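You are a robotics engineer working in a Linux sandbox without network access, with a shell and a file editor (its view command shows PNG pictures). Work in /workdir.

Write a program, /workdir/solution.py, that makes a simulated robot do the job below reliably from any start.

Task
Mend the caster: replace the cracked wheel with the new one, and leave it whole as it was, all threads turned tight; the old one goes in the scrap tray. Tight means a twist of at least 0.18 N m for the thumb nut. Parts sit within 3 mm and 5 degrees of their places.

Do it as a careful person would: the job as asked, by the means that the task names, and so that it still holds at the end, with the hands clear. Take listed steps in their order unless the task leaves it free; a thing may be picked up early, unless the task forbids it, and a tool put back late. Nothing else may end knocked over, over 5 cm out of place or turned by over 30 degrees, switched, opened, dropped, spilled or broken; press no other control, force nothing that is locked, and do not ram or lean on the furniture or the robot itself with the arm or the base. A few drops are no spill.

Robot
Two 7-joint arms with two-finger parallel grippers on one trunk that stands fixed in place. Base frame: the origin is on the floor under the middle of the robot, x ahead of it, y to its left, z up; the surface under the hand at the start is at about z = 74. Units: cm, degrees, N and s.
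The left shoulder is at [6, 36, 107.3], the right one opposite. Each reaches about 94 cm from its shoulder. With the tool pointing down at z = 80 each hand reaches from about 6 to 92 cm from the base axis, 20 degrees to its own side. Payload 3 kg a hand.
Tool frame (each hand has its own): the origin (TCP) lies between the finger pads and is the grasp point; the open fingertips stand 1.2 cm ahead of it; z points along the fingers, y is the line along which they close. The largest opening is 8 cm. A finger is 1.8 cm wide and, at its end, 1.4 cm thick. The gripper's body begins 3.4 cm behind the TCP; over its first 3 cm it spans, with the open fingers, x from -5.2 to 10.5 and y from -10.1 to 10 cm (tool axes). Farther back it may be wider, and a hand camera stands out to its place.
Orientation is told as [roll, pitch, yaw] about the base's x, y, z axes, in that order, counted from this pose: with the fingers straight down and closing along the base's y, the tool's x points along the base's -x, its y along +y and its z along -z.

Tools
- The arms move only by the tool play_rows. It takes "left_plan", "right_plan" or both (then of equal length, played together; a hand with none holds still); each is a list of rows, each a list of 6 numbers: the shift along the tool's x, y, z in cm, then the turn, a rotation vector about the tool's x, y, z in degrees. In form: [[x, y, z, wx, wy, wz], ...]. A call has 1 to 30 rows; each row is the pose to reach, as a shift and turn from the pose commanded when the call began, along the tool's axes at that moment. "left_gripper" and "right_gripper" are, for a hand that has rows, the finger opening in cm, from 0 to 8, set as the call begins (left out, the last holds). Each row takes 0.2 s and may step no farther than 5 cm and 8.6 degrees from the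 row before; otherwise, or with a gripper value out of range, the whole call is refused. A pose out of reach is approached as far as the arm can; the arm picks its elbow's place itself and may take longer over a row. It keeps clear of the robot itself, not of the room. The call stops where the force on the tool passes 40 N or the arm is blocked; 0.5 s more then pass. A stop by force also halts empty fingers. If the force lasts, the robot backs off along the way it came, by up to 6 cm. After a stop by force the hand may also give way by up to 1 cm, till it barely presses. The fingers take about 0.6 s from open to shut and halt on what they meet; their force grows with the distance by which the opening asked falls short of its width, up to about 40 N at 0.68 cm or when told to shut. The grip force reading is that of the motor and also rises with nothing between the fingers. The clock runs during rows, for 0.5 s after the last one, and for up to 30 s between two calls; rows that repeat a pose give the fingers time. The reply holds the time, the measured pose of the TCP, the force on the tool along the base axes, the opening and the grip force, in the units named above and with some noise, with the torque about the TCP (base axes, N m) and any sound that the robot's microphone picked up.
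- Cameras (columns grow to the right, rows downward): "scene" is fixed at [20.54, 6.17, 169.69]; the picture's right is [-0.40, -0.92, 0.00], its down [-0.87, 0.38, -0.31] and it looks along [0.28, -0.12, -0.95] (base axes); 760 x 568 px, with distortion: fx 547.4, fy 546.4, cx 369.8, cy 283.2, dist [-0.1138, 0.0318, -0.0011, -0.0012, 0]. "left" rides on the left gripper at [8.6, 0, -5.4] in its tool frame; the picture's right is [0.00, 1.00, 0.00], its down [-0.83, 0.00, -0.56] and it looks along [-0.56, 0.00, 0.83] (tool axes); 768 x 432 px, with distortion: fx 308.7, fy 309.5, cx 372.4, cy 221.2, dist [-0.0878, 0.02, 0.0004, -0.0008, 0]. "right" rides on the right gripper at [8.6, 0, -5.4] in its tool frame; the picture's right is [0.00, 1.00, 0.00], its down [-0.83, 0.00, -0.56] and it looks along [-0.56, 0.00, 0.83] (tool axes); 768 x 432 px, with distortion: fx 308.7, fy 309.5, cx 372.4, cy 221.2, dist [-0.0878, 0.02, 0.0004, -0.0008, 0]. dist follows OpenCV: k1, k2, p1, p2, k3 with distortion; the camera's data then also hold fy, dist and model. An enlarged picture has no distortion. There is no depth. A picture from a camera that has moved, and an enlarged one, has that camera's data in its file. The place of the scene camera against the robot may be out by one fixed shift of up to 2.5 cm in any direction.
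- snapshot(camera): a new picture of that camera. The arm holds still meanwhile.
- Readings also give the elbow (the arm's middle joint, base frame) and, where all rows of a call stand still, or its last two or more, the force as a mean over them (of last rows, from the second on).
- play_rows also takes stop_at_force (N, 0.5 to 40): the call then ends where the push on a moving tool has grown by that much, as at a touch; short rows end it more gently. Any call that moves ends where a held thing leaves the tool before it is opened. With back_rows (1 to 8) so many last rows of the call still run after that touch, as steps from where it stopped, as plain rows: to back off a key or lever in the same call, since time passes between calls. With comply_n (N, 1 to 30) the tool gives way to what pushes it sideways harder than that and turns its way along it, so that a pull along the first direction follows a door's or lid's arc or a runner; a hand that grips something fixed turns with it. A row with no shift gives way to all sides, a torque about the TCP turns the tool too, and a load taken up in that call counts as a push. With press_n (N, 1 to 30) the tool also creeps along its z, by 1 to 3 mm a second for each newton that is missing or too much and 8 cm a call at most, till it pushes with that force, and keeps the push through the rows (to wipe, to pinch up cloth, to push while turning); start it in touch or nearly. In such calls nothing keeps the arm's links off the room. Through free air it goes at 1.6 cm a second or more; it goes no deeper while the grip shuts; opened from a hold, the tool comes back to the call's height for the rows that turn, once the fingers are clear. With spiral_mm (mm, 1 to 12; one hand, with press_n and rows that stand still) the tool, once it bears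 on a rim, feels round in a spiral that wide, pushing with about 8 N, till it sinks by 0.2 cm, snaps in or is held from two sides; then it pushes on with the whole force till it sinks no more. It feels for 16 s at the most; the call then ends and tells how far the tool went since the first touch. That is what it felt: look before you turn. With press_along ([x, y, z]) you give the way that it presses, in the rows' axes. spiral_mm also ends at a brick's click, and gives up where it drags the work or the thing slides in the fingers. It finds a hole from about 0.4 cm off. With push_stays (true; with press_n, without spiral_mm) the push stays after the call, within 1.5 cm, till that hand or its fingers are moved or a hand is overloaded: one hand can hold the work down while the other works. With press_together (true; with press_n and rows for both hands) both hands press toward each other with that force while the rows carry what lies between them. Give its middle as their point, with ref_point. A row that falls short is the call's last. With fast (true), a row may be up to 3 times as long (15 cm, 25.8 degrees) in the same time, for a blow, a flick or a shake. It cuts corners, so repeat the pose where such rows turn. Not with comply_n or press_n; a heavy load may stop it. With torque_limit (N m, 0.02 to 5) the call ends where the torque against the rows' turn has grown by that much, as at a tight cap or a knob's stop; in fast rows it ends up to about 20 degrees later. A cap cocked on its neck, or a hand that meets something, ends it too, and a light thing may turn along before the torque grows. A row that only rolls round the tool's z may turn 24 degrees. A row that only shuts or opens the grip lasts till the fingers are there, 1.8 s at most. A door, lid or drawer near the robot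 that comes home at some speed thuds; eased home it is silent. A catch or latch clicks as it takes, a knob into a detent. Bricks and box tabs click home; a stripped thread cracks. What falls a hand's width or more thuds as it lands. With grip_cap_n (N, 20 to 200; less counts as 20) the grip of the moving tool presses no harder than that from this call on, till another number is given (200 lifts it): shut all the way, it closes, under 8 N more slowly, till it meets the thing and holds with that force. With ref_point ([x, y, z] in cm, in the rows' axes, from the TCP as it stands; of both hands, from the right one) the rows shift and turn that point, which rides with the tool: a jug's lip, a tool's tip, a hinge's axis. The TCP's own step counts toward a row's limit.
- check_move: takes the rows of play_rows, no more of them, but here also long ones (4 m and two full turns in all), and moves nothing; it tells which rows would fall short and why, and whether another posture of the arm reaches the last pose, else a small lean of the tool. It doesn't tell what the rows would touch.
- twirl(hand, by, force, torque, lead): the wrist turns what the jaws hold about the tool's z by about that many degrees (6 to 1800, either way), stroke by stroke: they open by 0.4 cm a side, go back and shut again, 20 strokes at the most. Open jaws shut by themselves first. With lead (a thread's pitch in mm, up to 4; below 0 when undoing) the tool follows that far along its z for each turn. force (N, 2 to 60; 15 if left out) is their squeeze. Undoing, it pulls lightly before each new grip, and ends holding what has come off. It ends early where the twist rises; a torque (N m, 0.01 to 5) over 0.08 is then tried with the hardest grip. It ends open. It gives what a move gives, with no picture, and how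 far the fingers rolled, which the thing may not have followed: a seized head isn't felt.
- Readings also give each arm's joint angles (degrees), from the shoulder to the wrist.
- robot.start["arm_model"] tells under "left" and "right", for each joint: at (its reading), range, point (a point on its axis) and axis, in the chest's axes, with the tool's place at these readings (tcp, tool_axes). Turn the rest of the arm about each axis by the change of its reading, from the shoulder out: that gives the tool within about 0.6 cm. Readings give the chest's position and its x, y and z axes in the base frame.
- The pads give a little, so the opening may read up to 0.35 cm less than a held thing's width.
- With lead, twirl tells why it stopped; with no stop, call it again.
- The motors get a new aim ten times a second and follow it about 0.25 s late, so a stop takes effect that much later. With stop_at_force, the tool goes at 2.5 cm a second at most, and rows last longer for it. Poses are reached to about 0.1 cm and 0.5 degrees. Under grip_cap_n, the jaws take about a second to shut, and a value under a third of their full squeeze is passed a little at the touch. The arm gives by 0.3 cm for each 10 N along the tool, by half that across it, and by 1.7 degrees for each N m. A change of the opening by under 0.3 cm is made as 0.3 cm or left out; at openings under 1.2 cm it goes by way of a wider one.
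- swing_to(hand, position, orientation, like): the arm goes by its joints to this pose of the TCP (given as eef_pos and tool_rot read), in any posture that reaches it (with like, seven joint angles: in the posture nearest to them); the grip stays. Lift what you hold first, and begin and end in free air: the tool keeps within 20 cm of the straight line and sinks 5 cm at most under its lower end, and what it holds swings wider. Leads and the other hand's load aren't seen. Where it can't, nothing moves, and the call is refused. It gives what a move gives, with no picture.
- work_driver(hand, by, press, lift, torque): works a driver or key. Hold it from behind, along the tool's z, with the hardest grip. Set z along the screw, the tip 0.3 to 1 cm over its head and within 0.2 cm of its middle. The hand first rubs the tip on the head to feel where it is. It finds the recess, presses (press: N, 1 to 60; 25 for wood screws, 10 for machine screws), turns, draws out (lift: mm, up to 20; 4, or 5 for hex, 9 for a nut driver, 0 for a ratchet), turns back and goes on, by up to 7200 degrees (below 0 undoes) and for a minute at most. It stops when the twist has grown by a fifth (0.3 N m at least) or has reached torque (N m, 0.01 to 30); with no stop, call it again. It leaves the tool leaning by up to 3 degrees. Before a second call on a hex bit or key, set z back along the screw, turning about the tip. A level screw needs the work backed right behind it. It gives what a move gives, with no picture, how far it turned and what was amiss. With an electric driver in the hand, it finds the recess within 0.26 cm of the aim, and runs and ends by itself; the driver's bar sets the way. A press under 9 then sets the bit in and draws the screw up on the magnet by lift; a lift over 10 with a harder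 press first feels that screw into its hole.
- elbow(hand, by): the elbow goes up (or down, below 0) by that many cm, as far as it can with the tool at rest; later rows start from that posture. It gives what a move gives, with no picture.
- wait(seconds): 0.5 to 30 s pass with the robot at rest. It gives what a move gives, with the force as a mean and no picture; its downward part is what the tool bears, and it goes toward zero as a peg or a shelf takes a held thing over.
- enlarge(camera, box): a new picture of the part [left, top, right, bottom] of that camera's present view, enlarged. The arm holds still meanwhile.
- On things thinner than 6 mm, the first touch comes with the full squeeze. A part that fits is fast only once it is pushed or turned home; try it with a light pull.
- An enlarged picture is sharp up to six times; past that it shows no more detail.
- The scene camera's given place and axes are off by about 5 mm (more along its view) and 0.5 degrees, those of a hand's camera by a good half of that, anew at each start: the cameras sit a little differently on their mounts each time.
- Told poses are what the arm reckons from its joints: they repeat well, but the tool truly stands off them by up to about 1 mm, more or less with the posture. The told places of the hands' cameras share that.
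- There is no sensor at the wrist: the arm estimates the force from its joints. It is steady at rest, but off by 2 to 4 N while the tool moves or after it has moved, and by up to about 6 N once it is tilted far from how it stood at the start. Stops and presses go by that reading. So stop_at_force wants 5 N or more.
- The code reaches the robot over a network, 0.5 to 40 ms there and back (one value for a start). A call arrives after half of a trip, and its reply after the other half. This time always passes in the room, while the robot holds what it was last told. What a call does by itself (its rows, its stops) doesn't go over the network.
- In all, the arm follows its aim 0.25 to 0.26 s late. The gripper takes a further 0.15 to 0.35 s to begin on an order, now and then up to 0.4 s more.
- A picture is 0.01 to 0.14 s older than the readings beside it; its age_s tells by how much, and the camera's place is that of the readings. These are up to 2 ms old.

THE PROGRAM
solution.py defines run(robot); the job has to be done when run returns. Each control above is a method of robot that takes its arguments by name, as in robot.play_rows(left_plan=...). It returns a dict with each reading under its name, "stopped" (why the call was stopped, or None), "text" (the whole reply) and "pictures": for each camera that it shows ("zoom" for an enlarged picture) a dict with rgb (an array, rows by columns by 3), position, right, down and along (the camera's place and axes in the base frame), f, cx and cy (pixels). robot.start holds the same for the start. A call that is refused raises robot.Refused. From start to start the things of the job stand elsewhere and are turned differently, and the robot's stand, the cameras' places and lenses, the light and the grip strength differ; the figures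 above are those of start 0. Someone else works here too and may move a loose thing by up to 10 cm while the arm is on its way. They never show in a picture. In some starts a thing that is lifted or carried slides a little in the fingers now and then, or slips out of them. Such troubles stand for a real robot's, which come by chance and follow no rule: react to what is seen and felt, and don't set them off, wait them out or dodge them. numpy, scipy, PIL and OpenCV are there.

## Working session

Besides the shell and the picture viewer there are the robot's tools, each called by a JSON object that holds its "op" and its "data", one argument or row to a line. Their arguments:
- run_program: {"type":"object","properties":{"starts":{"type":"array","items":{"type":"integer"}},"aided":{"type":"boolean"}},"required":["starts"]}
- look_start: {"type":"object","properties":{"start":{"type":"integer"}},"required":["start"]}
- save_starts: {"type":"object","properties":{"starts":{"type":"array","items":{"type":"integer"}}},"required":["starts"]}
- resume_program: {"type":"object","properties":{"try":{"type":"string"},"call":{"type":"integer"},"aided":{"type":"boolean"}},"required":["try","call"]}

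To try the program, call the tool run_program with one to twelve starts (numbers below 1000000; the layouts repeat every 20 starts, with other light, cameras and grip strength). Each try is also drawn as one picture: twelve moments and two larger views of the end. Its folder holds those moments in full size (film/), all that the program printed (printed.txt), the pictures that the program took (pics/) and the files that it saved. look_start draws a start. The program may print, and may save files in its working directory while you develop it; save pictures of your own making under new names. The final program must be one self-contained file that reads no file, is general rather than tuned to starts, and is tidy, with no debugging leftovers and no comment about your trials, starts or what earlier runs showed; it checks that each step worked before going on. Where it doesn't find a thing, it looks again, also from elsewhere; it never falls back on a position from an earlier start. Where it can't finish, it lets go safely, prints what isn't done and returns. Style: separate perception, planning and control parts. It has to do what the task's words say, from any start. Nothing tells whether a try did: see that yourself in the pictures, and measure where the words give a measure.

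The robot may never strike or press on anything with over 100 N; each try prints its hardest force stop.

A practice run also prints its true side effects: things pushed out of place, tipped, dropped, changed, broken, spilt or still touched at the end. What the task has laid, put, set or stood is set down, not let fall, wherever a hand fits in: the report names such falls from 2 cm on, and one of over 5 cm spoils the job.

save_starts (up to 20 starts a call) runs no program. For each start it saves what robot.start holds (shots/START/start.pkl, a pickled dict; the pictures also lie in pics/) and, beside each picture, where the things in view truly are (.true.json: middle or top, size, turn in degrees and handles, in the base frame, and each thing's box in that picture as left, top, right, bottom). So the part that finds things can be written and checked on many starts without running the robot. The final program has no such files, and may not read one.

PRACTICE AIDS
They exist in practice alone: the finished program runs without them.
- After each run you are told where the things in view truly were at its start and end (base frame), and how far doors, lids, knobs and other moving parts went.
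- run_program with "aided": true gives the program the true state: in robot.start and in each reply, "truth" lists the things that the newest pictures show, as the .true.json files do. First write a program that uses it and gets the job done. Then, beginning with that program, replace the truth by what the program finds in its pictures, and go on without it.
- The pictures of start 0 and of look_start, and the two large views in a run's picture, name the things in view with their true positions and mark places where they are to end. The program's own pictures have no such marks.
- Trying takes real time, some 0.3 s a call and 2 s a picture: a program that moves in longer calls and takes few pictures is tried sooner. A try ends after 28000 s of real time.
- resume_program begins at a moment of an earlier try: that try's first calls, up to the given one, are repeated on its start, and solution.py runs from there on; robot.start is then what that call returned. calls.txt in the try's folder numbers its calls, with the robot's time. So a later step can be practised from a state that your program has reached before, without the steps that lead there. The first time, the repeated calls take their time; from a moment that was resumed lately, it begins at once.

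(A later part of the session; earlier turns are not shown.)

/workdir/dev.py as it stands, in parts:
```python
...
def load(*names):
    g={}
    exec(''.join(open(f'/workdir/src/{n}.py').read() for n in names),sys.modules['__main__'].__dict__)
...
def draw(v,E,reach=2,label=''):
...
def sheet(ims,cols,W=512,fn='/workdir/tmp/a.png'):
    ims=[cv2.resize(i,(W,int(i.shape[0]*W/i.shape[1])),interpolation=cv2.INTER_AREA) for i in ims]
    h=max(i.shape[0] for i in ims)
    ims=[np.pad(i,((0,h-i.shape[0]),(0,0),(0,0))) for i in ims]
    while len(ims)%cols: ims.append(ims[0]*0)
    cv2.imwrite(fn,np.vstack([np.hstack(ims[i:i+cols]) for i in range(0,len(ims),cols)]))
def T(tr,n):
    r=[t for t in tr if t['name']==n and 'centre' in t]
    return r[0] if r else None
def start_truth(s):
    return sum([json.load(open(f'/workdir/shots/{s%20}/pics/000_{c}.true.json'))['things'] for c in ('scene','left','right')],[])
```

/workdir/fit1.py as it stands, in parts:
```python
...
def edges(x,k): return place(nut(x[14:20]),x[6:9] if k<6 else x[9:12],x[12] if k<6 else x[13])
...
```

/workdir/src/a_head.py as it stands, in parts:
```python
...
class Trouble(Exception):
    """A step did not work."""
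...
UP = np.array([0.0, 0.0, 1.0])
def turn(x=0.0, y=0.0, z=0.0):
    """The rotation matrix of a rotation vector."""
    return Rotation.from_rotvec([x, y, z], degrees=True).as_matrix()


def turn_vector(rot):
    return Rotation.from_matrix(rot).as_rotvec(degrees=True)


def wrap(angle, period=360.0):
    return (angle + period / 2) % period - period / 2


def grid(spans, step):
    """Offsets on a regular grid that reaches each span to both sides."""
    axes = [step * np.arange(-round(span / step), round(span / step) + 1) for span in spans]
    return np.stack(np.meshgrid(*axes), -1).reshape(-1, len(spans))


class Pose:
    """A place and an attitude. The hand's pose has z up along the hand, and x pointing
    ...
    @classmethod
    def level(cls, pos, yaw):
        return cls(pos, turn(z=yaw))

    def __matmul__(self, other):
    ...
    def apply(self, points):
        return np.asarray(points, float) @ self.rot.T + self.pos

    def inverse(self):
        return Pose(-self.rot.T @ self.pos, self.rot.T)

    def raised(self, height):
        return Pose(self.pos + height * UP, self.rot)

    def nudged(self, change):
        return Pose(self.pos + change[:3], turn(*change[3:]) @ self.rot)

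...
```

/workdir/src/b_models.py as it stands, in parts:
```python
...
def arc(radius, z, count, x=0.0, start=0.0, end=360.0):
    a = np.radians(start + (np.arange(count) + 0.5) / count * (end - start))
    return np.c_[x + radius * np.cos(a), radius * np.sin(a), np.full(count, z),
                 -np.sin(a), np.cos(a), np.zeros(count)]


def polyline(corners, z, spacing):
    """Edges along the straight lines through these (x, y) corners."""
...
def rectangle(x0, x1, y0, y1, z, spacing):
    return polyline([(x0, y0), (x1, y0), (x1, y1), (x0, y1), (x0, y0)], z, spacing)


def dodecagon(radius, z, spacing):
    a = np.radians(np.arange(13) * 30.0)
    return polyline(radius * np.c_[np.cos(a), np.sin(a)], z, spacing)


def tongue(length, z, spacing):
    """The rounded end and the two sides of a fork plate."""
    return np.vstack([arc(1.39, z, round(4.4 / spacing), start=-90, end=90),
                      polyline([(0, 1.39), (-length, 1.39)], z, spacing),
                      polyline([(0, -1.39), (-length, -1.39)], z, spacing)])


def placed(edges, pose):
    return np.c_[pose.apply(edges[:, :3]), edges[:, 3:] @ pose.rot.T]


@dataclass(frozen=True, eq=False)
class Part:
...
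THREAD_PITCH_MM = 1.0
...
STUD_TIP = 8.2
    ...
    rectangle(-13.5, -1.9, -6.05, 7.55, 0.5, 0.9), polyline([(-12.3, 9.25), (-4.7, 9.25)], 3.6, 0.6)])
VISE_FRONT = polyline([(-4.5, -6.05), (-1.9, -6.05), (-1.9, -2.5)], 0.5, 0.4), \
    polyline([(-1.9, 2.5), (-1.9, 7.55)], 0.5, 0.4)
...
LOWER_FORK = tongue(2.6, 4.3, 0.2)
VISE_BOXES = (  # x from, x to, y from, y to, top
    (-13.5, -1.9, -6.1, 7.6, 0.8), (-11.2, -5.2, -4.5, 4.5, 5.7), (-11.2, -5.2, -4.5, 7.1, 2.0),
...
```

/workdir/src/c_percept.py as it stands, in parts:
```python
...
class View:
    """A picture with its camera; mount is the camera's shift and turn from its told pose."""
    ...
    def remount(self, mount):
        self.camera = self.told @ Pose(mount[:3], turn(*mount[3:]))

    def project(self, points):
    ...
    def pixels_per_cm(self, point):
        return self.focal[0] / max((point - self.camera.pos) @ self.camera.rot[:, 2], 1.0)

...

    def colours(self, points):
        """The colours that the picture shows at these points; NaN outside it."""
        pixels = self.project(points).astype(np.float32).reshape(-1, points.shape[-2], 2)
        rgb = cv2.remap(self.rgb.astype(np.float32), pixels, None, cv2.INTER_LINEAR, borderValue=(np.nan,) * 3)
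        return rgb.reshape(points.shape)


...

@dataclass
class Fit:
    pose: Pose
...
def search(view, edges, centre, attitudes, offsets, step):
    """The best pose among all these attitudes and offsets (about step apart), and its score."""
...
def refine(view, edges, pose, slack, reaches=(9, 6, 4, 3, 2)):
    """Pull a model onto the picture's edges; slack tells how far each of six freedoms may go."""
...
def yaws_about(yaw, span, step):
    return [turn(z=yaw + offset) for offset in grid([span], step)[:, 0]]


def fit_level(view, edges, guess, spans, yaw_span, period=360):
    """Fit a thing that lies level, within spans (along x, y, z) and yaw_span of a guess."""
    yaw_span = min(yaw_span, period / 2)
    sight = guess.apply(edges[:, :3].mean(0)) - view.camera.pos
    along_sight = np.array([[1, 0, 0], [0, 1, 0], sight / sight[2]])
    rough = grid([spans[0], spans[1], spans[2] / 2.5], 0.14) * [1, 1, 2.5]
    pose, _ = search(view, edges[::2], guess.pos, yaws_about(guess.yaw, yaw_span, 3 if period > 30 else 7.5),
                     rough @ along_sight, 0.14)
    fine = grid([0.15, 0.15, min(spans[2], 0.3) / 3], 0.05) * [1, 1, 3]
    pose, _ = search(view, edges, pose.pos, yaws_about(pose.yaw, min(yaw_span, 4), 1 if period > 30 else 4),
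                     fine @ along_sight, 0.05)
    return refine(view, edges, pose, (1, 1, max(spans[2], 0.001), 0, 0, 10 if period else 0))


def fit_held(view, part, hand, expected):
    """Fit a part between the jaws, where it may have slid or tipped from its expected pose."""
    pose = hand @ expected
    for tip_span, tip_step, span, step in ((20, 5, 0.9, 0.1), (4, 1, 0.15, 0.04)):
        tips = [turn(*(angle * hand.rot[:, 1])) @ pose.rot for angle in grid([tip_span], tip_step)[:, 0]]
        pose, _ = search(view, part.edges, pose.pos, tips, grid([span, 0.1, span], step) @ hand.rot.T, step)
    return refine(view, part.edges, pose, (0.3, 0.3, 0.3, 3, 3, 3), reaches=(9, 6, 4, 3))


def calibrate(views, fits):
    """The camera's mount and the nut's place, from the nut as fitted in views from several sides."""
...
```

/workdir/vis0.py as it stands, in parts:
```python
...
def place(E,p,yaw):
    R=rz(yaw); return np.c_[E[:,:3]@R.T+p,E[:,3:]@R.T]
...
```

View /workdir/tmp/a.png

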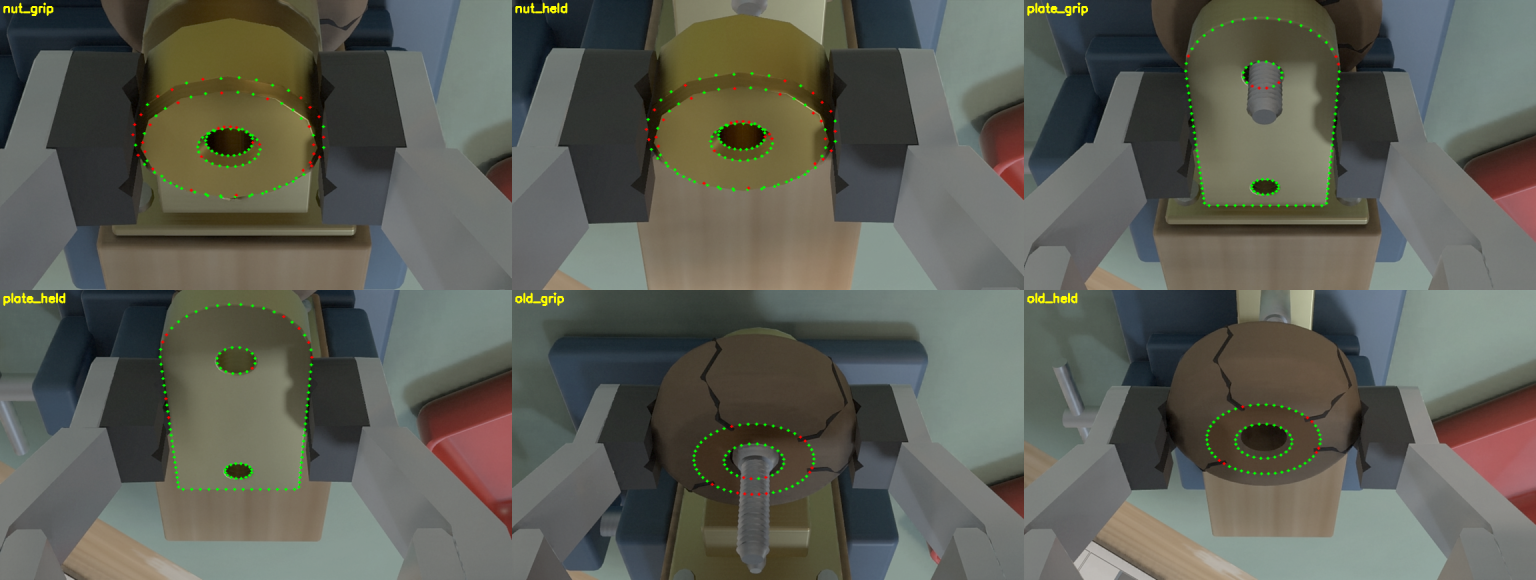

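```bash
cd /workdir && cat > t3.py <<'EOF'
from dev import *
load('a_head','b_models','c_percept')
S=pickle.load(open('runs/006_start1/shots.pkl','rb')); m=np.load('tmp/mount1.npy')
V=[View(x['pic'],np.zeros(6)) for x in S[:6]]
n=np.array(T(S[0]['truth'],'thumb nut')['centre'])-[0,0,.8]
F=[fit_level(v,NUT.edges,Pose(n),(1,1,1),15,30) for v in V]
ims=[]
for v,f in zip(V,F):
    print(f.support,f.pose.pos,f.pose.yaw,v.pixels_per_cm(n)); ims.append(draw(v,placed(NUT.edges,f.pose)))
m2,p,rms=calibrate(V,F); print(m2,p,rms)
for v,f in zip(V,F):
    v.remount(m); g=fit_level(v,NUT.edges,Pose(n),(.5,.5,.5),15,30); print(g.support,g.pose.pos)
sheet(ims,3)
EOF
python3 t3.py
```

```text
0.9916666666666667 [45.83 -5.86 82.01] -3.513394070001927 67.15516769602415
0.6083333333333333 [44.71 -5.68 83.37] -3.405460526873159 65.33781013963464
0.825 [45.92 -5.4  82.01] -3.699350212957093 65.28795878427144
0.9916666666666667 [45.79 -5.95 82.04] -3.377539532947653 64.91237802694705
0.9333333333333333 [45.84 -5.83 82.01] -3.9318378281336583 68.90291876099059
0.95 [45.88 -5.84 82.02] -3.6832409076970825 66.2913397286516
[0.4  0.31 0.1  0.54 0.08 0.19] [45.52 -5.54 82.19] 2.4712952621281348
0.9916666666666667 [45.5  -5.61 82.42]
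0.9 [45.47 -5.59 82.4 ]
0.825 [45.58 -5.63 82.42]
0.9916666666666667 [45.53 -5.59 82.45]
0.925 [45.46 -5.67 82.38]
0.95 [45.49 -5.63 82.43]
```

View /workdir/tmp/a.png

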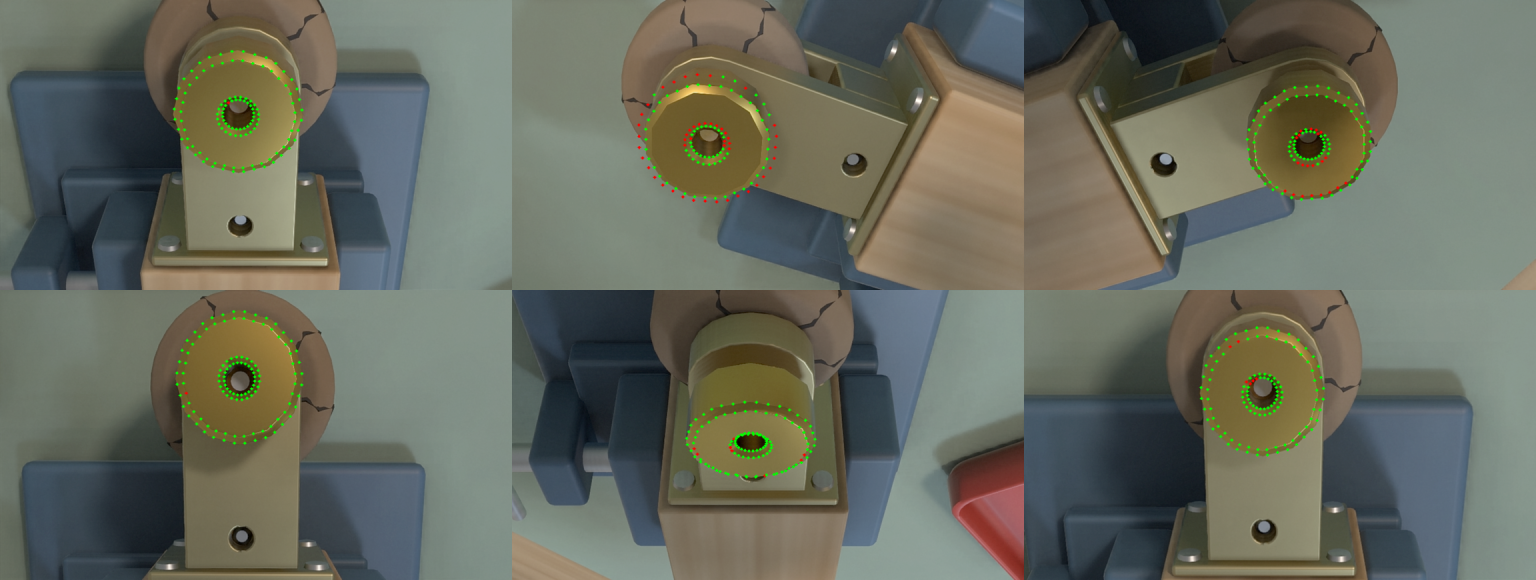

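```bash
cd /workdir && python3 - <<'EOF'
s=open('src/c_percept.py').read()
a=s.index('def fit_level('); b=s.index('def fit_held(')
s=s[:a]+'''def fit_level(view, edges, guess, span, height_span=0.0, yaw_span=0.0):
    """Fit a thing that lies level, within these spans of a guess."""
    sight = guess.apply(edges[:, :3].mean(0)) - view.camera.pos
    axes = np.array([[1, 0, 0], [0, 1, 0], sight / sight[2]])
    yaw_step = np.degrees(0.16 / np.hypot(*edges[:, :2].T).max())
    slack = (1, 1, height_span, 0, 0, 10 if yaw_span else 0)
    fits = []
    for rise in grid([height_span], 0.6)[:, 0]:
        pose, _ = search(view, edges[::2], guess.pos + rise * axes[2], yaws_about(guess.yaw, yaw_span, yaw_step),
                         grid([span, span, 0], 0.14) @ axes, 0.14)
        fine = grid([0.15, 0.15, 0.1 if height_span else 0], 0.05) * [1, 1, 3]
        pose, _ = search(view, edges, pose.pos, yaws_about(pose.yaw, min(yaw_span, yaw_step), yaw_step / 2),
                         fine @ axes, 0.05)
        fits.append(refine(view, edges, pose, slack))
    return max(fits, key=lambda fit: fit.support)


'''+s[b:]
open('src/c_percept.py','w').write(s)

s=open('src/b_models.py').read()
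a=s.index('VISE_FRONT ='); b=s.index('VISE_BOXES')
s=s[:a]+'''STUD = arc(0.2, STUD_TIP, 20)
DOWEL = arc(0.14, 7.0, 12, x=-3.6)
STEP = polyline([(-4.3, 1.39), (-2.86, 1.39), (-2.86, -1.39), (-4.3, -1.39)], 6.33, 0.2)
LOWER_FORK = tongue(2.6, 4.3, 0.25)
'''+s[b:]
open('src/b_models.py','w').write(s)
EOF
cat > src/e_control.py <<'EOF'
# ======================================================================================
# Control
# ======================================================================================

class Arm:
    """One arm with its gripper and camera. All poses are the hand's."""

    TOOL = np.diag([-1.0, 1.0, -1.0])  # from the hand's axes to the tool's
    ROWS_PER_CALL = 20

    def __init__(self, robot, side):
        self.robot, self.side = robot, side
        self.sign = 1 if side == "left" else -1
        self.mount = np.zeros(6)
        self.reply = robot.start
        self.aim = self.pose

    def reading(self, name):
        return self.reply[f"{self.side}_{name}"]

    @property
    def pose(self):
        return Pose(self.reading("eef_pos"),
                    Rotation.from_euler("xyz", self.reading("tool_rot"), degrees=True).as_matrix())

    @property
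    def opening(self):
        return self.reading("gripper_width")

    def heading(self, pos):
        return np.degrees(np.arctan2(pos[1] - self.sign * SHOULDER[1], pos[0] - SHOULDER[0]))

    def wrist_angle(self, pose):
        """How far from the middle of its range the wrist is rolled at this pose."""
        return wrap(pose.yaw - self.heading(pose.pos) + self.sign * WRIST_OFFSET)

    def route(self, goals, step, turn_step):
        """Poses at short steps through the goals; the wrist never turns through its stop."""
        start, poses = self.aim, []
        near = self.heading(start.pos) + self.sign * self.reading("joint angles")[6]
        start_yaw = near + wrap(start.yaw - near)
        for goal in goals:
            yaw = self.heading(goal.pos) - self.sign * WRIST_OFFSET + self.wrist_angle(goal)
            begin, end = np.r_[start.pos, start.lean, start_yaw], np.r_[goal.pos, goal.lean, yaw]
            count = max(np.linalg.norm((end - begin)[:3]) / step, np.linalg.norm((end - begin)[3:]) / turn_step)
            for x, y, z, roll, pitch, twist in np.linspace(begin, end, max(1, int(np.ceil(count))) + 1)[1:]:
                poses.append(Pose([x, y, z], turn(z=twist) @ turn(roll, pitch)))
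            start, start_yaw = goal, yaw
        return poses

    def plan(self, poses):
        steps = [self.aim.inverse() @ pose for pose in poses]
        return {f"{self.side}_plan": [[*map(float, self.TOOL @ s.pos), *map(float, self.TOOL @ turn_vector(s.rot))]
                                      for s in steps]}

    def note(self, reply, aim=None):
        """Keep a reply, and the pose now commanded: the measured one unless the aim was reached."""
        self.reply = reply
        reached = aim is not None and not reply["stopped"] and aim.is_near(self.pose, 0.25, 1.2)
        self.aim = aim if reached else self.pose

    def reaches(self, goal):
        rows = self.plan(self.route([goal], 40, 60))
        return "fall short" not in self.robot.check_move(**rows)["text"]

    def play(self, poses, opening=None, **options):
        """Run through the poses; returns why the arm stopped early, or None."""
        if opening is not None:
            options[f"{self.side}_gripper"] = float(opening)
        for first in range(0, len(poses), self.ROWS_PER_CALL):
            batch = poses[first:first + self.ROWS_PER_CALL]
            self.note(self.robot.play_rows(**self.plan(batch), **options), batch[-1])
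            if "out of reach" in self.reply["text"]:
                return "out of reach"
            if self.reply["stopped"]:
                return self.reply["stopped"]
        return None

    def move(self, *goals, opening=None, step=3.0):
        """Move through free air and come to rest."""
        poses = self.route(goals, step, 7.5)
        stop = self.play(poses + poses[-1:] * 2, opening)
        if stop:
            raise Trouble(f"the {self.side} arm stopped: {stop}")

    def feel_to(self, goal, force, step=0.15):
        """Move slowly until the goal or a touch; returns whether the goal was reached."""
        return self.play(self.route([goal], step, 2), stop_at_force=force) is None

    def set_jaws(self, opening):
        self.play([self.aim] * 3, opening)

    def twirl(self, by, **options):
        self.note(self.robot.twirl(hand=self.side, by=by, lead=float(np.sign(by)) * THREAD_PITCH_MM, **options))
        return self.reply["stopped"]

    def look(self):
        return View(self.robot.snapshot(camera=self.side)["pictures"][self.side], self.mount)

    def zoom(self, points, margin):
        """An enlarged picture that holds these points with a margin round them."""
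        box = self.lens.box(self.pose, points, margin)
        return View(self.robot.enlarge(camera=self.side, box=box)["pictures"]["zoom"], self.mount)


EOF
python3 - <<'EOF'
import pickle,numpy as np
s=pickle.load(open('/workdir/shots/3/start.pkl','rb'))
print(s.keys()); 
for k,p in s['pictures'].items(): print(k,{a:b for a,b in p.items() if a!='rgb'})
print(s['arm_model']['right'])
EOF
```

```text
dict_keys(['stopped', 'text', 'time_s', 'left_eef_pos', 'left_tool_rot', 'left_force', 'left_torque', 'left_gripper_width', 'left_grip_force', 'left_joint angles', 'left_elbow', 'right_eef_pos', 'right_tool_rot', 'right_force', 'right_torque', 'right_gripper_width', 'right_grip_force', 'right_joint angles', 'right_elbow', 'chest position', 'chest axes', 'pictures', 'arm_model'])
scene {'position': array([ 22.28,   3.85, 172.09]), 'right': array([ 0.4793, -0.8777,  0.    ]), 'down': array([-0.8464, -0.4622, -0.2644]), 'along': array([ 0.232 ,  0.1267, -0.9644]), 'f': 597.9, 'cx': 369.8, 'cy': 283.2, 'fy': 596.8, 'dist': array([-0.1138,  0.0318, -0.0011, -0.0012,  0.    ]), 'model': 'radial', 'age_s': 0.045}
right {'position': array([ 46.56, -17.49, 113.89]), 'right': array([9.0e-04, 1.0e+00, 2.4e-03]), 'down': array([ 0.8269, -0.0021,  0.5622]), 'along': array([ 0.5622,  0.0015, -0.8269]), 'f': 308.7, 'cx': 372.4, 'cy': 221.2, 'fy': 309.5, 'dist': array([-0.0878,  0.02  ,  0.0004, -0.0008,  0.    ]), 'model': 'radial', 'age_s': 0.03}
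left {'position': array([ 38.87,  31.67, 115.87]), 'right': array([-0.0027,  1.    ,  0.    ]), 'down': array([0.8282, 0.0022, 0.5605]), 'along': array([ 0.5605,  0.0015, -0.8282]), 'f': 308.7, 'cx': 372.4, 'cy': 221.2, 'fy': 309.5, 'dist': array([-0.0878,  0.02  ,  0.0004, -0.0008,  0.    ]), 'model': 'radial', 'age_s': 0.034}
{'at': [15.4, -4.43, 5.03, 121.89, 0.52, 62.42, 20.32], 'range': [[-164.0, 164.0], [-99.0, 99.0], [-164.0, 164.0], [6.0, 174.0], [-164.0, 164.0], [-33.0, 179.0], [-209.0, 119.0]], 'point': [[6.0, -36.0, 0.0], [6.0, -36.0, 0.0], [3.65, -36.65, 31.51], [11.36, -33.77, 32.14], [46.88, -20.63, 21.74], [46.88, -20.63, 21.74], [55.15, -17.58, 11.05]], 'axis': [[0.0, 0.0, 1.0], [-0.2655, 0.9641, 0.0], [-0.0744, -0.0205, 0.997], [-0.3487, 0.9372, -0.0068], [0.8325, 0.3064, -0.4615], [-0.3448, 0.9387, 0.0012], [0.0012, 0.0018, -1.0]], 'slides': [False, False, False, False, False, False, False], 'tcp': [55.16, -17.56, 1.05], 'tool_axes': [[-1.0, 0.0027, -0.0012], [0.0027, 1.0, 0.0018], [0.0012, 0.0018, -1.0]]}
```

```bash
cd /workdir && cat > t4.py <<'EOF'
from dev import *
load('a_head','b_models','c_percept')
def lab(rgb):
    r,g,b=np.moveaxis(np.log(rgb+2.0),-1,0); return np.stack([(r+g+b)/3,g-(r+b)/2,r-b],-1)
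for s in [0,2,3,4,5,6,7,8,11,13,16,18]:
    S=pickle.load(open(f'runs/010_start{s}/shots.pkl','rb')); tr=start_truth(s)
    v=View(S[0]['pic'],np.zeros(6)); vz=View(S[2]['pic'],np.zeros(6))
    b=T(tr,'caster work board'); g=grid([14,40],1.); P=np.c_[g+b['centre'][:2],np.full(len(g),74.9)]
    c0=np.nanmedian(lab(v.colours(P)),0); out=[c0]
    n=np.array(T(tr,'thumb nut')['centre'])-[0,0,.8]; th=T(tr,'side plate')['yaw']
    f=fit_level(vz,NUT.outline,Pose(n),1.2); cas=Pose.level(f.pose.pos-[0,0,7.3],th)
    w=fit_level(View(S[3]['pic'],np.zeros(6)),HUB,Pose(np.array(T(tr,'new wheel')['centre'])-[0,0,.9]),1.2)
    for pts in (cas.apply(arc(.8,8.9,12)[:,:3]),cas.apply(np.c_[grid([.3,.9],.3)+[-2.6,0],np.full(21,7.3)]),cas.apply(np.r_[arc(1.9,6.1,6,start=60,end=110),arc(1.9,6.1,6,start=-110,end=-60)][:,:3]),w.pose.apply(arc(1.75,1.7,12)[:,:3]),cas.apply(np.c_[grid([1.5,1.5],.5)+[-7.7,0],np.full(49,7.8)]),cas.apply(np.c_[grid([.2,4],.5)+[-12.7,0],np.full(17,.5)])):
        out.append(np.nanmedian(lab(v.colours(pts)),0)-c0)
    print(s,*out)
print('board | nut | plate | old | new | block | vise')
EOF
python3 t4.py
```

```text
0 [ 4.35  0.15 -0.06] [-0.53  0.25  1.3 ] [-0.22  0.03  0.56] [-0.43 -0.01  0.7 ] [-1.36 -0.09  0.04] [ 0.2  -0.07  0.57] [-0.47 -0.11 -0.43]
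2 [ 4.42  0.13 -0.02] [-0.67  0.25  1.26] [-0.31  0.02  0.52] [-0.5   0.01  0.71] [-1.41 -0.08  0.06] [ 0.12 -0.07  0.57] [ 0.05 -0.1   0.37]
3 [ 4.48  0.13 -0.09] [-0.33  0.18  1.08] [0.01 0.01 0.43] [-0.59 -0.1   0.51] [-1.36 -0.13  0.08] [ 0.15 -0.08  0.54] [ 0.12 -0.08  0.51]
4 [ 4.44  0.14 -0.07] [-0.64  0.23  1.26] [-0.36  0.03  0.61] [-0.46 -0.02  0.58] [-1.18 -0.1   0.04] [ 0.23 -0.07  0.6 ] [-0.48 -0.09 -0.51]
5 [ 4.63  0.1  -0.06] [-0.48  0.21  1.2 ] [-0.17  0.02  0.49] [-0.49 -0.08  0.5 ] [-1.2  -0.13  0.07] [ 0.18 -0.07  0.54] [ 0.15 -0.07  0.51]
6 [ 4.54  0.13 -0.05] [-0.59  0.25  1.25] [-0.37  0.05  0.63] [-0.77 -0.02  0.56] [-1.2  -0.12  0.06] [ 0.08 -0.06  0.53] [-0.4  -0.09 -0.46]
7 [ 4.46  0.15 -0.17] [-0.34  0.21  1.29] [-0.11  0.02  0.61] [-0.73 -0.09  0.59] [-1.23 -0.11  0.02] [ 0.16 -0.07  0.57] [-0.44 -0.1  -0.45]
8 [ 4.49  0.12 -0.04] [-0.65  0.23  1.16] [-0.52  0.05  0.61] [-0.58 -0.02  0.48] [-1.31 -0.11  0.07] [ 0.09 -0.06  0.56] [-0.51 -0.08 -0.52]
11 [ 4.42  0.15 -0.09] [-0.71  0.27  1.32] [-0.38  0.03  0.57] [-0.45  0.    0.72] [-1.29 -0.09  0.07] [ 0.12 -0.07  0.57] [-0.13 -0.07  0.52]
13 [ 4.5   0.14 -0.12] [-0.55  0.22  1.14] [-0.38  0.04  0.53] [-0.5   0.04  0.78] [-1.31 -0.11  0.01] [ 0.04 -0.07  0.55] [-0.61 -0.08 -0.51]
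16 [ 4.57  0.13 -0.09] [-0.5   0.21  1.17] [-0.06  0.01  0.5 ] [-0.44 -0.09  0.43] [-1.29 -0.11  0.05] [ 0.18 -0.07  0.53] [ 0.03 -0.12  0.22]
18 [ 4.44  0.13 -0.07] [-0.51  0.23  1.23] [-0.24  0.03  0.59] [-0.49 -0.09  0.53] [-1.41 -0.08 -0.  ] [ 0.22 -0.07  0.59] [-0.4  -0.1  -0.42]
board | nut | plate | old | new | block | vise
```

```bash
cd /workdir && python3 - <<'EOF'
s=open('src/a_head.py').read()
s=s.replace('''    @property
    def tilt(self):''','''    @property
    def lean(self):
        """The turns about its own x and y that are left once the yaw is taken out."""
        return turn_vector(turn(z=-self.yaw) @ self.rot)[:2]

    @property
    def tilt(self):''')
s=s.replace('''    def nudged(self, change):''','''    def at_least(self, z):
        return self.raised(max(0.0, z - self.pos[2]))

    def is_near(self, other, distance, angle):
        return (np.linalg.norm(self.pos - other.pos) <= distance
                and np.linalg.norm(turn_vector(self.rot.T @ other.rot)) <= angle)

    def nudged(self, change):''')
s=s.replace('''    def level(cls, pos, yaw):
        return cls(pos, turn(z=yaw))
''','''    def level(cls, pos, yaw, pitch=0.0):
        return cls(pos, turn(z=yaw) @ turn(y=pitch))
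''').replace("def level(cls","def at(cls")
open('src/a_head.py','w').write(s)

s=open('src/b_models.py').read()
a=s.index('@dataclass(frozen=True')
s=s[:a]+'''@dataclass(frozen=True)
class Colour:
    """Lightness, greenness and warmth against the board's, and how much each may vary."""
    mean: tuple
    spread: tuple


@dataclass(frozen=True, eq=False)
class Part:
    """A loose part. Its frame lies in its underside, on the axis of the axle's hole."""
    name: str
    edges: np.ndarray  # crisp edges of the top face
    skin: np.ndarray   # points that show its colour
    colour: Colour
    box: tuple         # x from, x to, y from, y to, z from, z to
    grip: tuple        # where the TCP goes
    seat: float        # height of the underside over the board when it is in the caster
    period: float      # it looks the same after this turn; 0 if it is round

    @property
    def width(self):
        return self.box[3] - self.box[2]

    @property
    def height(self):
        return self.box[5]


HUB = np.vstack([arc(1.3, 1.9, 48), arc(0.65, 1.9, 24)])
TYRE, WHEEL_BOX = arc(1.7, 1.75, 24)[:, :3], (-2.25, 2.25, -2.25, 2.25, 0, 1.9)
NEW_WHEEL = Part("new wheel", HUB, TYRE, Colour((-1.3, -0.1, 0.05), (0.45, 0.1, 0.16)),
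                 WHEEL_BOX, (0, 0, 1.4), 4.4, 0)
OLD_WHEEL = Part("cracked wheel", HUB, TYRE, Colour((-0.4, -0.11, 0.55), (0.5, 0.07, 0.18)),
                 WHEEL_BOX, (0, 0, 1.4), 4.4, 0)
PLATE = Part("side plate",
             np.vstack([tongue(4.35, 0.9, 0.2), polyline([(-4.35, -1.39), (-4.35, 1.39)], 0.9, 0.2),
                        arc(0.355, 0.9, 16), arc(0.3, 0.9, 16, x=-3.6)]),
             arc(0.9, 0.9, 24, x=-1.8)[:, :3], Colour((-0.1, 0.03, 0.55), (0.7, 0.06, 0.22)),
             (-4.35, 1.39, -1.39, 1.39, 0, 0.9), (-1.5, 0, 1.4), 6.4, 360)
NUT = Part("thumb nut",
           np.vstack([dodecagon(1.2, 1.6, 0.2), dodecagon(1.35, 1.49, 0.2),
                      dodecagon(0.438, 1.6, 0.11), dodecagon(0.334, 1.495, 0.09)]),
           arc(0.8, 1.6, 24)[:, :3], Colour((-0.3, 0.2, 1.15), (0.8, 0.12, 0.4)),
           (-1.3, 1.3, -1.3, 1.3, 0, 1.6), (0, 0, 1.6), 7.3, 30)
THREAD_PITCH_MM = 1.0

# The caster's frame lies on the board under the axle, with x pointing away from the vise.
STUD_TIP = 8.2
STUD = arc(0.2, STUD_TIP, 20)
DOWEL = arc(0.14, 7.0, 12, x=-3.6)
STEP = polyline([(-4.3, 1.39), (-2.86, 1.39), (-2.86, -1.39), (-4.3, -1.39)], 6.33, 0.2)
LOWER_FORK = tongue(2.6, 4.3, 0.25)
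VISE_COLOUR = Colour((-0.45, -0.09, -0.47), (0.6, 0.08, 0.15))
VISE_MIDDLE = np.array([-7.7, 0.7, 0.0])
VISE_OUTLINE = np.vstack([
    rectangle(-10.8, -4.7, -2.58, 2.58, 7.8, 0.4), LOWER_FORK[::2],
    rectangle(-13.5, -1.9, -6.05, 7.55, 0.5, 0.9), polyline([(-12.3, 9.25), (-4.7, 9.25)], 3.6, 0.6)])
VISE_BOXES = (
    (-13.5, -1.9, -6.1, 7.6, 0, 0.8), (-11.2, -5.2, -4.5, 4.5, 0, 5.7), (-11.2, -5.2, -4.5, 7.1, 0, 2.0),
    (-10.8, -4.4, -2.6, 2.6, 0, 7.8), (-9.6, -6.7, 4.4, 7.1, 0, 5.8), (-12.3, -4.7, 8.9, 9.6, 0, 4.0),
    (-8.9, -7.7, 7.0, 10.0, 0, 4.2), (-4.5, 1.4, -1.4, 1.4, 0, 7.3), (-0.4, 0.4, -0.4, 0.4, 0, STUD_TIP))

BOARD_Z = 74.9  # roughly; the true height is measured
BOARD_HALF = np.array([17.5, 45.0])
TRAY_HALF, TRAY_RIM, TRAY_FLOOR = 6.0, 2.2, 0.4

SHOULDER = np.array([6.0, 36.0])  # the left one
WRIST_OFFSET = 45.0               # the middle of the wrist's range is turned inward by this
FINGERTIP = 1.2
CAMERA_IN_HAND = np.array([-8.6, 0.0, 5.4])
HAND_BOXES = ((-2.2, 2.2, -10.1, 10.1, 3.4, 10), (2, 5.2, -2, 2, 4.4, 8.5), (-10.8, -2, -2.2, 2.2, 4.8, 8.5),
              (-5.5, 5.5, -5.5, 5.5, 9, 25))


'''
open('src/b_models.py','w').write(s)

s=open('src/c_percept.py').read()
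a=s.index('    def colours(self'); b=s.index('@dataclass\nclass Fit')
s=s[:a]+'''    def box_round(self, points, margin):
        """A box in the picture, of the picture's shape, that holds these points with a margin."""
        size = np.array(self.rgb.shape[1::-1])
        pixels = self.project(points)
        half = np.ptp(pixels, axis=0) / 2 + margin * self.pixels_per_cm(points.mean(0))
        half = size / 2 * np.clip((2 * half / size).max(), 1 / 6, 1)
        middle = np.clip((pixels.min(0) + pixels.max(0)) / 2, half, size - half)
        return [int(value) for value in (*(middle - half), *(middle + half))]

    def colours(self, points):
        """Lightness, greenness and warmth (logs and log ratios) at these points; NaN out of view."""
        pixels = self.project(points).astype(np.float32).reshape(-1, points.shape[-2], 2)
        smooth = cv2.GaussianBlur(self.rgb.astype(np.float32), (0, 0), 1.0)
        rgb = cv2.remap(smooth, pixels, None, cv2.INTER_LINEAR, borderValue=(np.nan,) * 3)
        red, green, blue = np.moveaxis(np.log(rgb.reshape(points.shape) + 2.0), -1, 0)
        return np.stack([(red + green + blue) / 3, green - (red + blue) / 2, red - blue], -1)


class FlatMap:
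    """A view's colours laid out on a level plane over the work place."""

    STEP = 0.25

    def __init__(self, view, z):
        x, y = np.meshgrid(np.arange(10, 110, self.STEP), np.arange(-75, 75, self.STEP))
        self.points = np.stack([x, y, np.full_like(x, z)], -1)
        self.colours = view.colours(self.points)

    def blurred(self, layer, sigma):
        return cv2.GaussianBlur(layer.astype(np.float32), (0, 0), sigma / self.STEP)

    def largest_patch(self, mask):
        """The points of the mask's largest patch, once specks are gone."""
        count, labels, stats, _ = cv2.connectedComponentsWithStats((self.blurred(mask, 0.5) > 0.6).astype(np.uint8))
        if count < 2:
            return np.zeros((0, 3))
        return self.points[labels == 1 + stats[1:, cv2.CC_STAT_AREA].argmax()]


def outline_of(points):
    """The pose and the half sizes of the least rectangle round the points; x is its short side."""
    centre, size, angle = cv2.minAreaRect(points[:, :2].astype(np.float32))
    return Pose.at([*centre, points[0, 2]], wrap(angle + 90 * (size[0] > size[1]), 180)), np.sort(size) / 2


@dataclass
class Board:
    pose: Pose  # the middle of its top; x points away from the robot
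    colour: np.ndarray

    @property
    def z(self):
        return self.pose.pos[2]

    def margin(self, points):
        """How far inside the board's edge these points lie."""
        return (BOARD_HALF - np.abs(self.pose.inverse().apply(points)[..., :2])).min(-1)

    def likeness(self, colours, colour):
        """From 0 to 1, how well these colours go with a thing's."""
        misses = (colours - self.colour - colour.mean) / colour.spread
        return np.nan_to_num(np.exp(-0.5 * (misses ** 2).sum(-1)))


'''+s[b:]
s+='''

def find_board(view):
    flat = FlatMap(view, BOARD_Z)
    _, green, warm = np.moveaxis(flat.colours, -1, 0)
    seed = flat.largest_patch((green > 0.085) & (np.abs(warm + 0.07) < 0.25))
    if len(seed) < 1000:
        return None
    colour = np.nanmedian(view.colours(seed[::len(seed) // 500]), axis=0)
    patch = flat.largest_patch((np.abs(green - colour[1]) < 0.045) & (np.abs(warm - colour[2]) < 0.17))
    pose, half = outline_of(patch)
    return Board(pose, colour) if np.all(np.abs(half - BOARD_HALF) < (1.5, 3.0)) else None


def find_tray(view, board):
    flat = FlatMap(view, board.z + TRAY_RIM)
    patch = flat.largest_patch((flat.colours[..., 1] < board.colour[1] - 0.28) & (board.margin(flat.points) > -12))
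    if len(patch) < 100:
        return None
    pose, half = outline_of(patch)
    return pose.raised(-TRAY_RIM) if np.all(np.abs(half - TRAY_HALF - 0.3) < 1.1) else None


def find_vise(view, board):
    """Roughly the middle of the blue vise."""
    flat = FlatMap(view, board.z + 1.0)
    blue = (board.likeness(flat.colours, VISE_COLOUR) > 0.15) & (board.margin(flat.points) > -3)
    patch = flat.largest_patch(flat.blurred(blue, 1.5) > 0.25)
    return outline_of(patch)[0].raised(-1.0).pos if len(patch) > 500 else None


def fit_vise(view, middle):
    """Roughly the caster's pose, from the outline of the vise that holds it."""
    outline = placed(VISE_OUTLINE, Pose(-VISE_MIDDLE))
    pose, _ = search(view, outline, middle, yaws_about(0, 180, 3), grid([4, 4, 0], 0.4), 0.4)
    pose, _ = search(view, outline, pose.pos, yaws_about(pose.yaw, 4, 1), grid([0.6, 0.6, 0], 0.15), 0.15)
    return refine(view, VISE_OUTLINE, pose @ Pose(-VISE_MIDDLE), (1, 1, 0, 0, 0, 5), reaches=(6, 4, 3))


def find_spots(view, board, part, count=4):
    """The places where the part's colour stands out most."""
    flat = FlatMap(view, board.z + part.height)
    likeness = board.likeness(flat.colours, part.colour) * (board.margin(flat.points) > -12)
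    merit = flat.blurred(likeness, part.width / 4) - flat.blurred(likeness, part.width)
    spots = []
    while len(spots) < count and merit.max() > 0.08:
        spots.append(flat.points.reshape(-1, 3)[merit.argmax()] - part.height * UP)
        merit[np.linalg.norm((flat.points - spots[-1])[..., :2], axis=-1) < 3.0] = 0
    return spots


def looks_like(view, board, part, fit):
    colour = np.median(view.colours(fit.pose.apply(part.skin)), axis=0)
    return fit.support > 0.6 and board.likeness(colour, part.colour) > 0.01


'''
open('src/c_percept.py','w').write(s)
EOF
cat > t5.py <<'EOF'
from dev import *
load('a_head','b_models','c_percept')
for s in [0,2,3,4,5,6,7,8,11,13,16,18]:
    S=pickle.load(open(f'runs/010_start{s}/shots.pkl','rb')); tr=start_truth(s)
    v=View(S[0]['pic'],np.zeros(6)); vz=View(S[2]['pic'],np.zeros(6)); t=time.time()
    b=find_board(v); tb=T(tr,'caster work board')
    if b is None: print(s,'no board'); continue
    tray=find_tray(v,b); mid=find_vise(v,b); f=fit_vise(vz,mid)
    n=np.array(T(tr,'thumb nut')['centre']); th=T(tr,'side plate')['yaw']
    print(s,'board',b.pose.pos[:2]-tb['centre'][:2],round(b.pose.yaw-tb['yaw']-90,1),'tray',None if tray is None else tray.pos[:2]-T(tr,'scrap tray')['centre'][:2],'mid',(mid-Pose.at(n,th).apply(VISE_MIDDLE))[:2],'caster',f.pose.pos[:2]-n[:2],round(wrap(f.pose.yaw-th),1),round(f.support,2),
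      'wheel',[np.linalg.norm(p[:2]-T(tr,'new wheel')['centre'][:2]).round(1).item() for p in find_spots(v,b,NEW_WHEEL)],'nut',[np.linalg.norm(p[:2]-n[:2]).round(1).item() for p in find_spots(v,b,NUT)],round(time.time()-t,1))
EOF
python3 t5.py
python3 - <<'EOF'
import sys; sys.path.insert(0,'/workdir')
from dev import *
load('a_head')
for s in range(20):
    tr=start_truth(s); b=T(tr,'caster work board'); l=T(tr,'caster leaflet'); B=Pose.at(b['centre'],b['yaw']+90)
    if l is None: continue
    L=Pose.at(l['centre'],l['yaw']+90); c=B.inverse().apply(L.apply([[-l['size'][1]/2,-21,0],[-l['size'][1]/2,21,0]]))
    n=B.inverse().apply(T(tr,'thumb nut')['centre']); w=T(tr,'new wheel')
    print(s,l['size'],(c[:,0]-17.5),c[:,1],'axle',17.5-n[0].round(1),'wheel',None if w is None else (17.5-B.inverse().apply(w['centre'])[0]).round(1))
EOF
```

```text
0 board [0.19 0.18] -0.2 tray [-0.1  0.2] mid [0.65 0.37] caster [0.22 0.32] 0.2 0.77 wheel [60.0, 1.2, 25.3, 59.1] nut [1.8, 30.6] 0.5
2 board [-0.13 -0.09] -0.2 tray [-0.19 -0.55] mid [-4.65  1.29] caster [ 4.36 14.69] 179.9 0.6 wheel [22.7, 17.2, 1.5, 20.0] nut [1.5, 28.8] 0.5
3 board [-0.23  0.27] 0.0 tray [-0.13 -0.35] mid [ 3.49 -3.12] caster [-0.02  0.22] -0.4 0.8 wheel [26.9, 46.6, 28.1, 49.1] nut [1.5, 31.1] 0.5
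4 board [0.11 0.35] 0.3 tray [0.15 0.2 ] mid [0.77 0.45] caster [0.1  0.12] -0.4 0.73 wheel [28.2, 37.6, 1.0, 18.3] nut [2.9] 0.5
5 board [-0.18  0.71] 0.2 tray [-0.17  0.3 ] mid [-4.54  2.62] caster [ 6.14 14.94] 179.7 0.49 wheel [1.8, 1.2, 2.7, 16.4] nut [1.1, 41.3, 26.0] 0.5
6 board [-0.54 -0.08] -0.2 tray [-0.53 -0.7 ] mid [-1.27  0.89] caster [-0.31 -0.22] -0.4 0.7 wheel [14.8, 1.7, 52.9, 13.2] nut [4.7, 28.0, 1.9] 0.5
7 board [ 0.22 -0.23] -0.5 tray [ 0.27 -0.4 ] mid [ 0.44 -0.17] caster [ 0.22 -0.06] -0.4 0.83 wheel [0.7, 37.2, 2.4, 3.1] nut [0.9, 39.3] 0.5
8 board [0.21 0.2 ] 0.4 tray [-0.04 -0.16] mid [1.14 0.49] caster [0.31 0.08] 0.4 0.76 wheel [16.5, 6.0, 13.7, 3.1] nut [4.3, 30.1] 0.5
11 board [ 0.01 -0.29] -0.7 tray [ 0.   -0.45] mid [-2.48  3.22] caster [ 0.11 -0.1 ] -1.5 0.65 wheel [1.0, 14.2, 15.9, 70.1] nut [2.8, 36.2] 0.5
13 board [ 0.03 -0.33] -0.3 tray [-0.05 -0.65] mid [-0.33  0.29] caster [ 0.09 -0.19] -0.2 0.73 wheel [48.4, 1.3, 56.0, 49.2] nut [4.5] 0.5
16 board [-0.02 -1.05] 0.0 tray [ 0.3  -1.33] mid [5.09 0.67] caster [ 0.59 -0.39] -1.5 0.54 wheel [0.9, 22.3, 2.7, 42.5] nut [0.7, 33.6, 30.1] 0.5
18 board [-0.03  0.26] 0.2 tray [0.15 0.03] mid [0.07 0.48] caster [0.11 0.11] -0.1 0.79 wheel [52.7, 1.5, 51.9, 16.8] nut [2.5] 0.5
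0 [42.0, 19.3, 26.5] [3.08 8.2 ] [-13.34  28.35] axle 20.6 wheel 15.3
1 [42.0, 19.3, 26.5] [4.51 8.9 ] [-8.36 33.41] axle 21.9 wheel 4.5
2 [42.0, 19.3, 26.5] [3.11 6.04] [-11.68  30.22] axle 20.7 wheel 10.8
3 [42.0, 19.3, 26.5] [4.06 6.26] [-21.67  20.28] axle 19.2 wheel 15.3
4 [42.0, 19.3, 26.5] [2.26 4.46] [-18.77  23.18] axle 21.5 wheel 4.8
5 [42.0, 19.3, 26.5] [8.2  3.81] [-14.59  27.18] axle 14.5 wheel 9.1
7 [42.0, 19.3, 26.5] [ 7.21 10.14] [-10.38  31.52] axle 27.0 wheel 4.9
12 [42.0, 19.3, 26.5] [3.26 5.46] [-7.67 34.28] axle 17.2 wheel 6.7
16 [42.0, 19.3, 26.5] [3.26 5.46] [-23.17  18.78] axle 17.8 wheel 8.3
17 [42.0, 19.3, 26.5] [2.42 9.71] [-5.53 35.84] axle 19.7 wheel 12.7
18 [42.0, 19.3, 26.5] [9.1 6.9] [-13.79  28.15] axle 16.1 wheel 6.9
19 [42.0, 19.3, 26.5] [2.92 4.39] [-9.25 32.72] axle 17.1 wheel 18.1
```

```bash
cd /workdir && cat > t6.py <<'EOF'
from dev import *
load('a_head','b_models','c_percept')
ims=[]
for s in [2,3,5,8]:
    S=pickle.load(open(f'runs/010_start{s}/shots.pkl','rb')); tr=start_truth(s)
    v=View(S[0]['pic'],np.zeros(6)); b=find_board(v); flat=FlatMap(v,b.z+1)
    ims.append(draw(v,None,label=str(s)))
    m=np.dstack([b.likeness(flat.colours,VISE_COLOUR),b.likeness(flat.colours,NEW_WHEEL.colour),b.likeness(flat.colours,NUT.colour)])
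    ims.append(np.ascontiguousarray((255*m).astype(np.uint8).transpose(1,0,2)))
sheet(ims,2,W=700)
EOF
python3 t6.py
```

```text
(no output)
```

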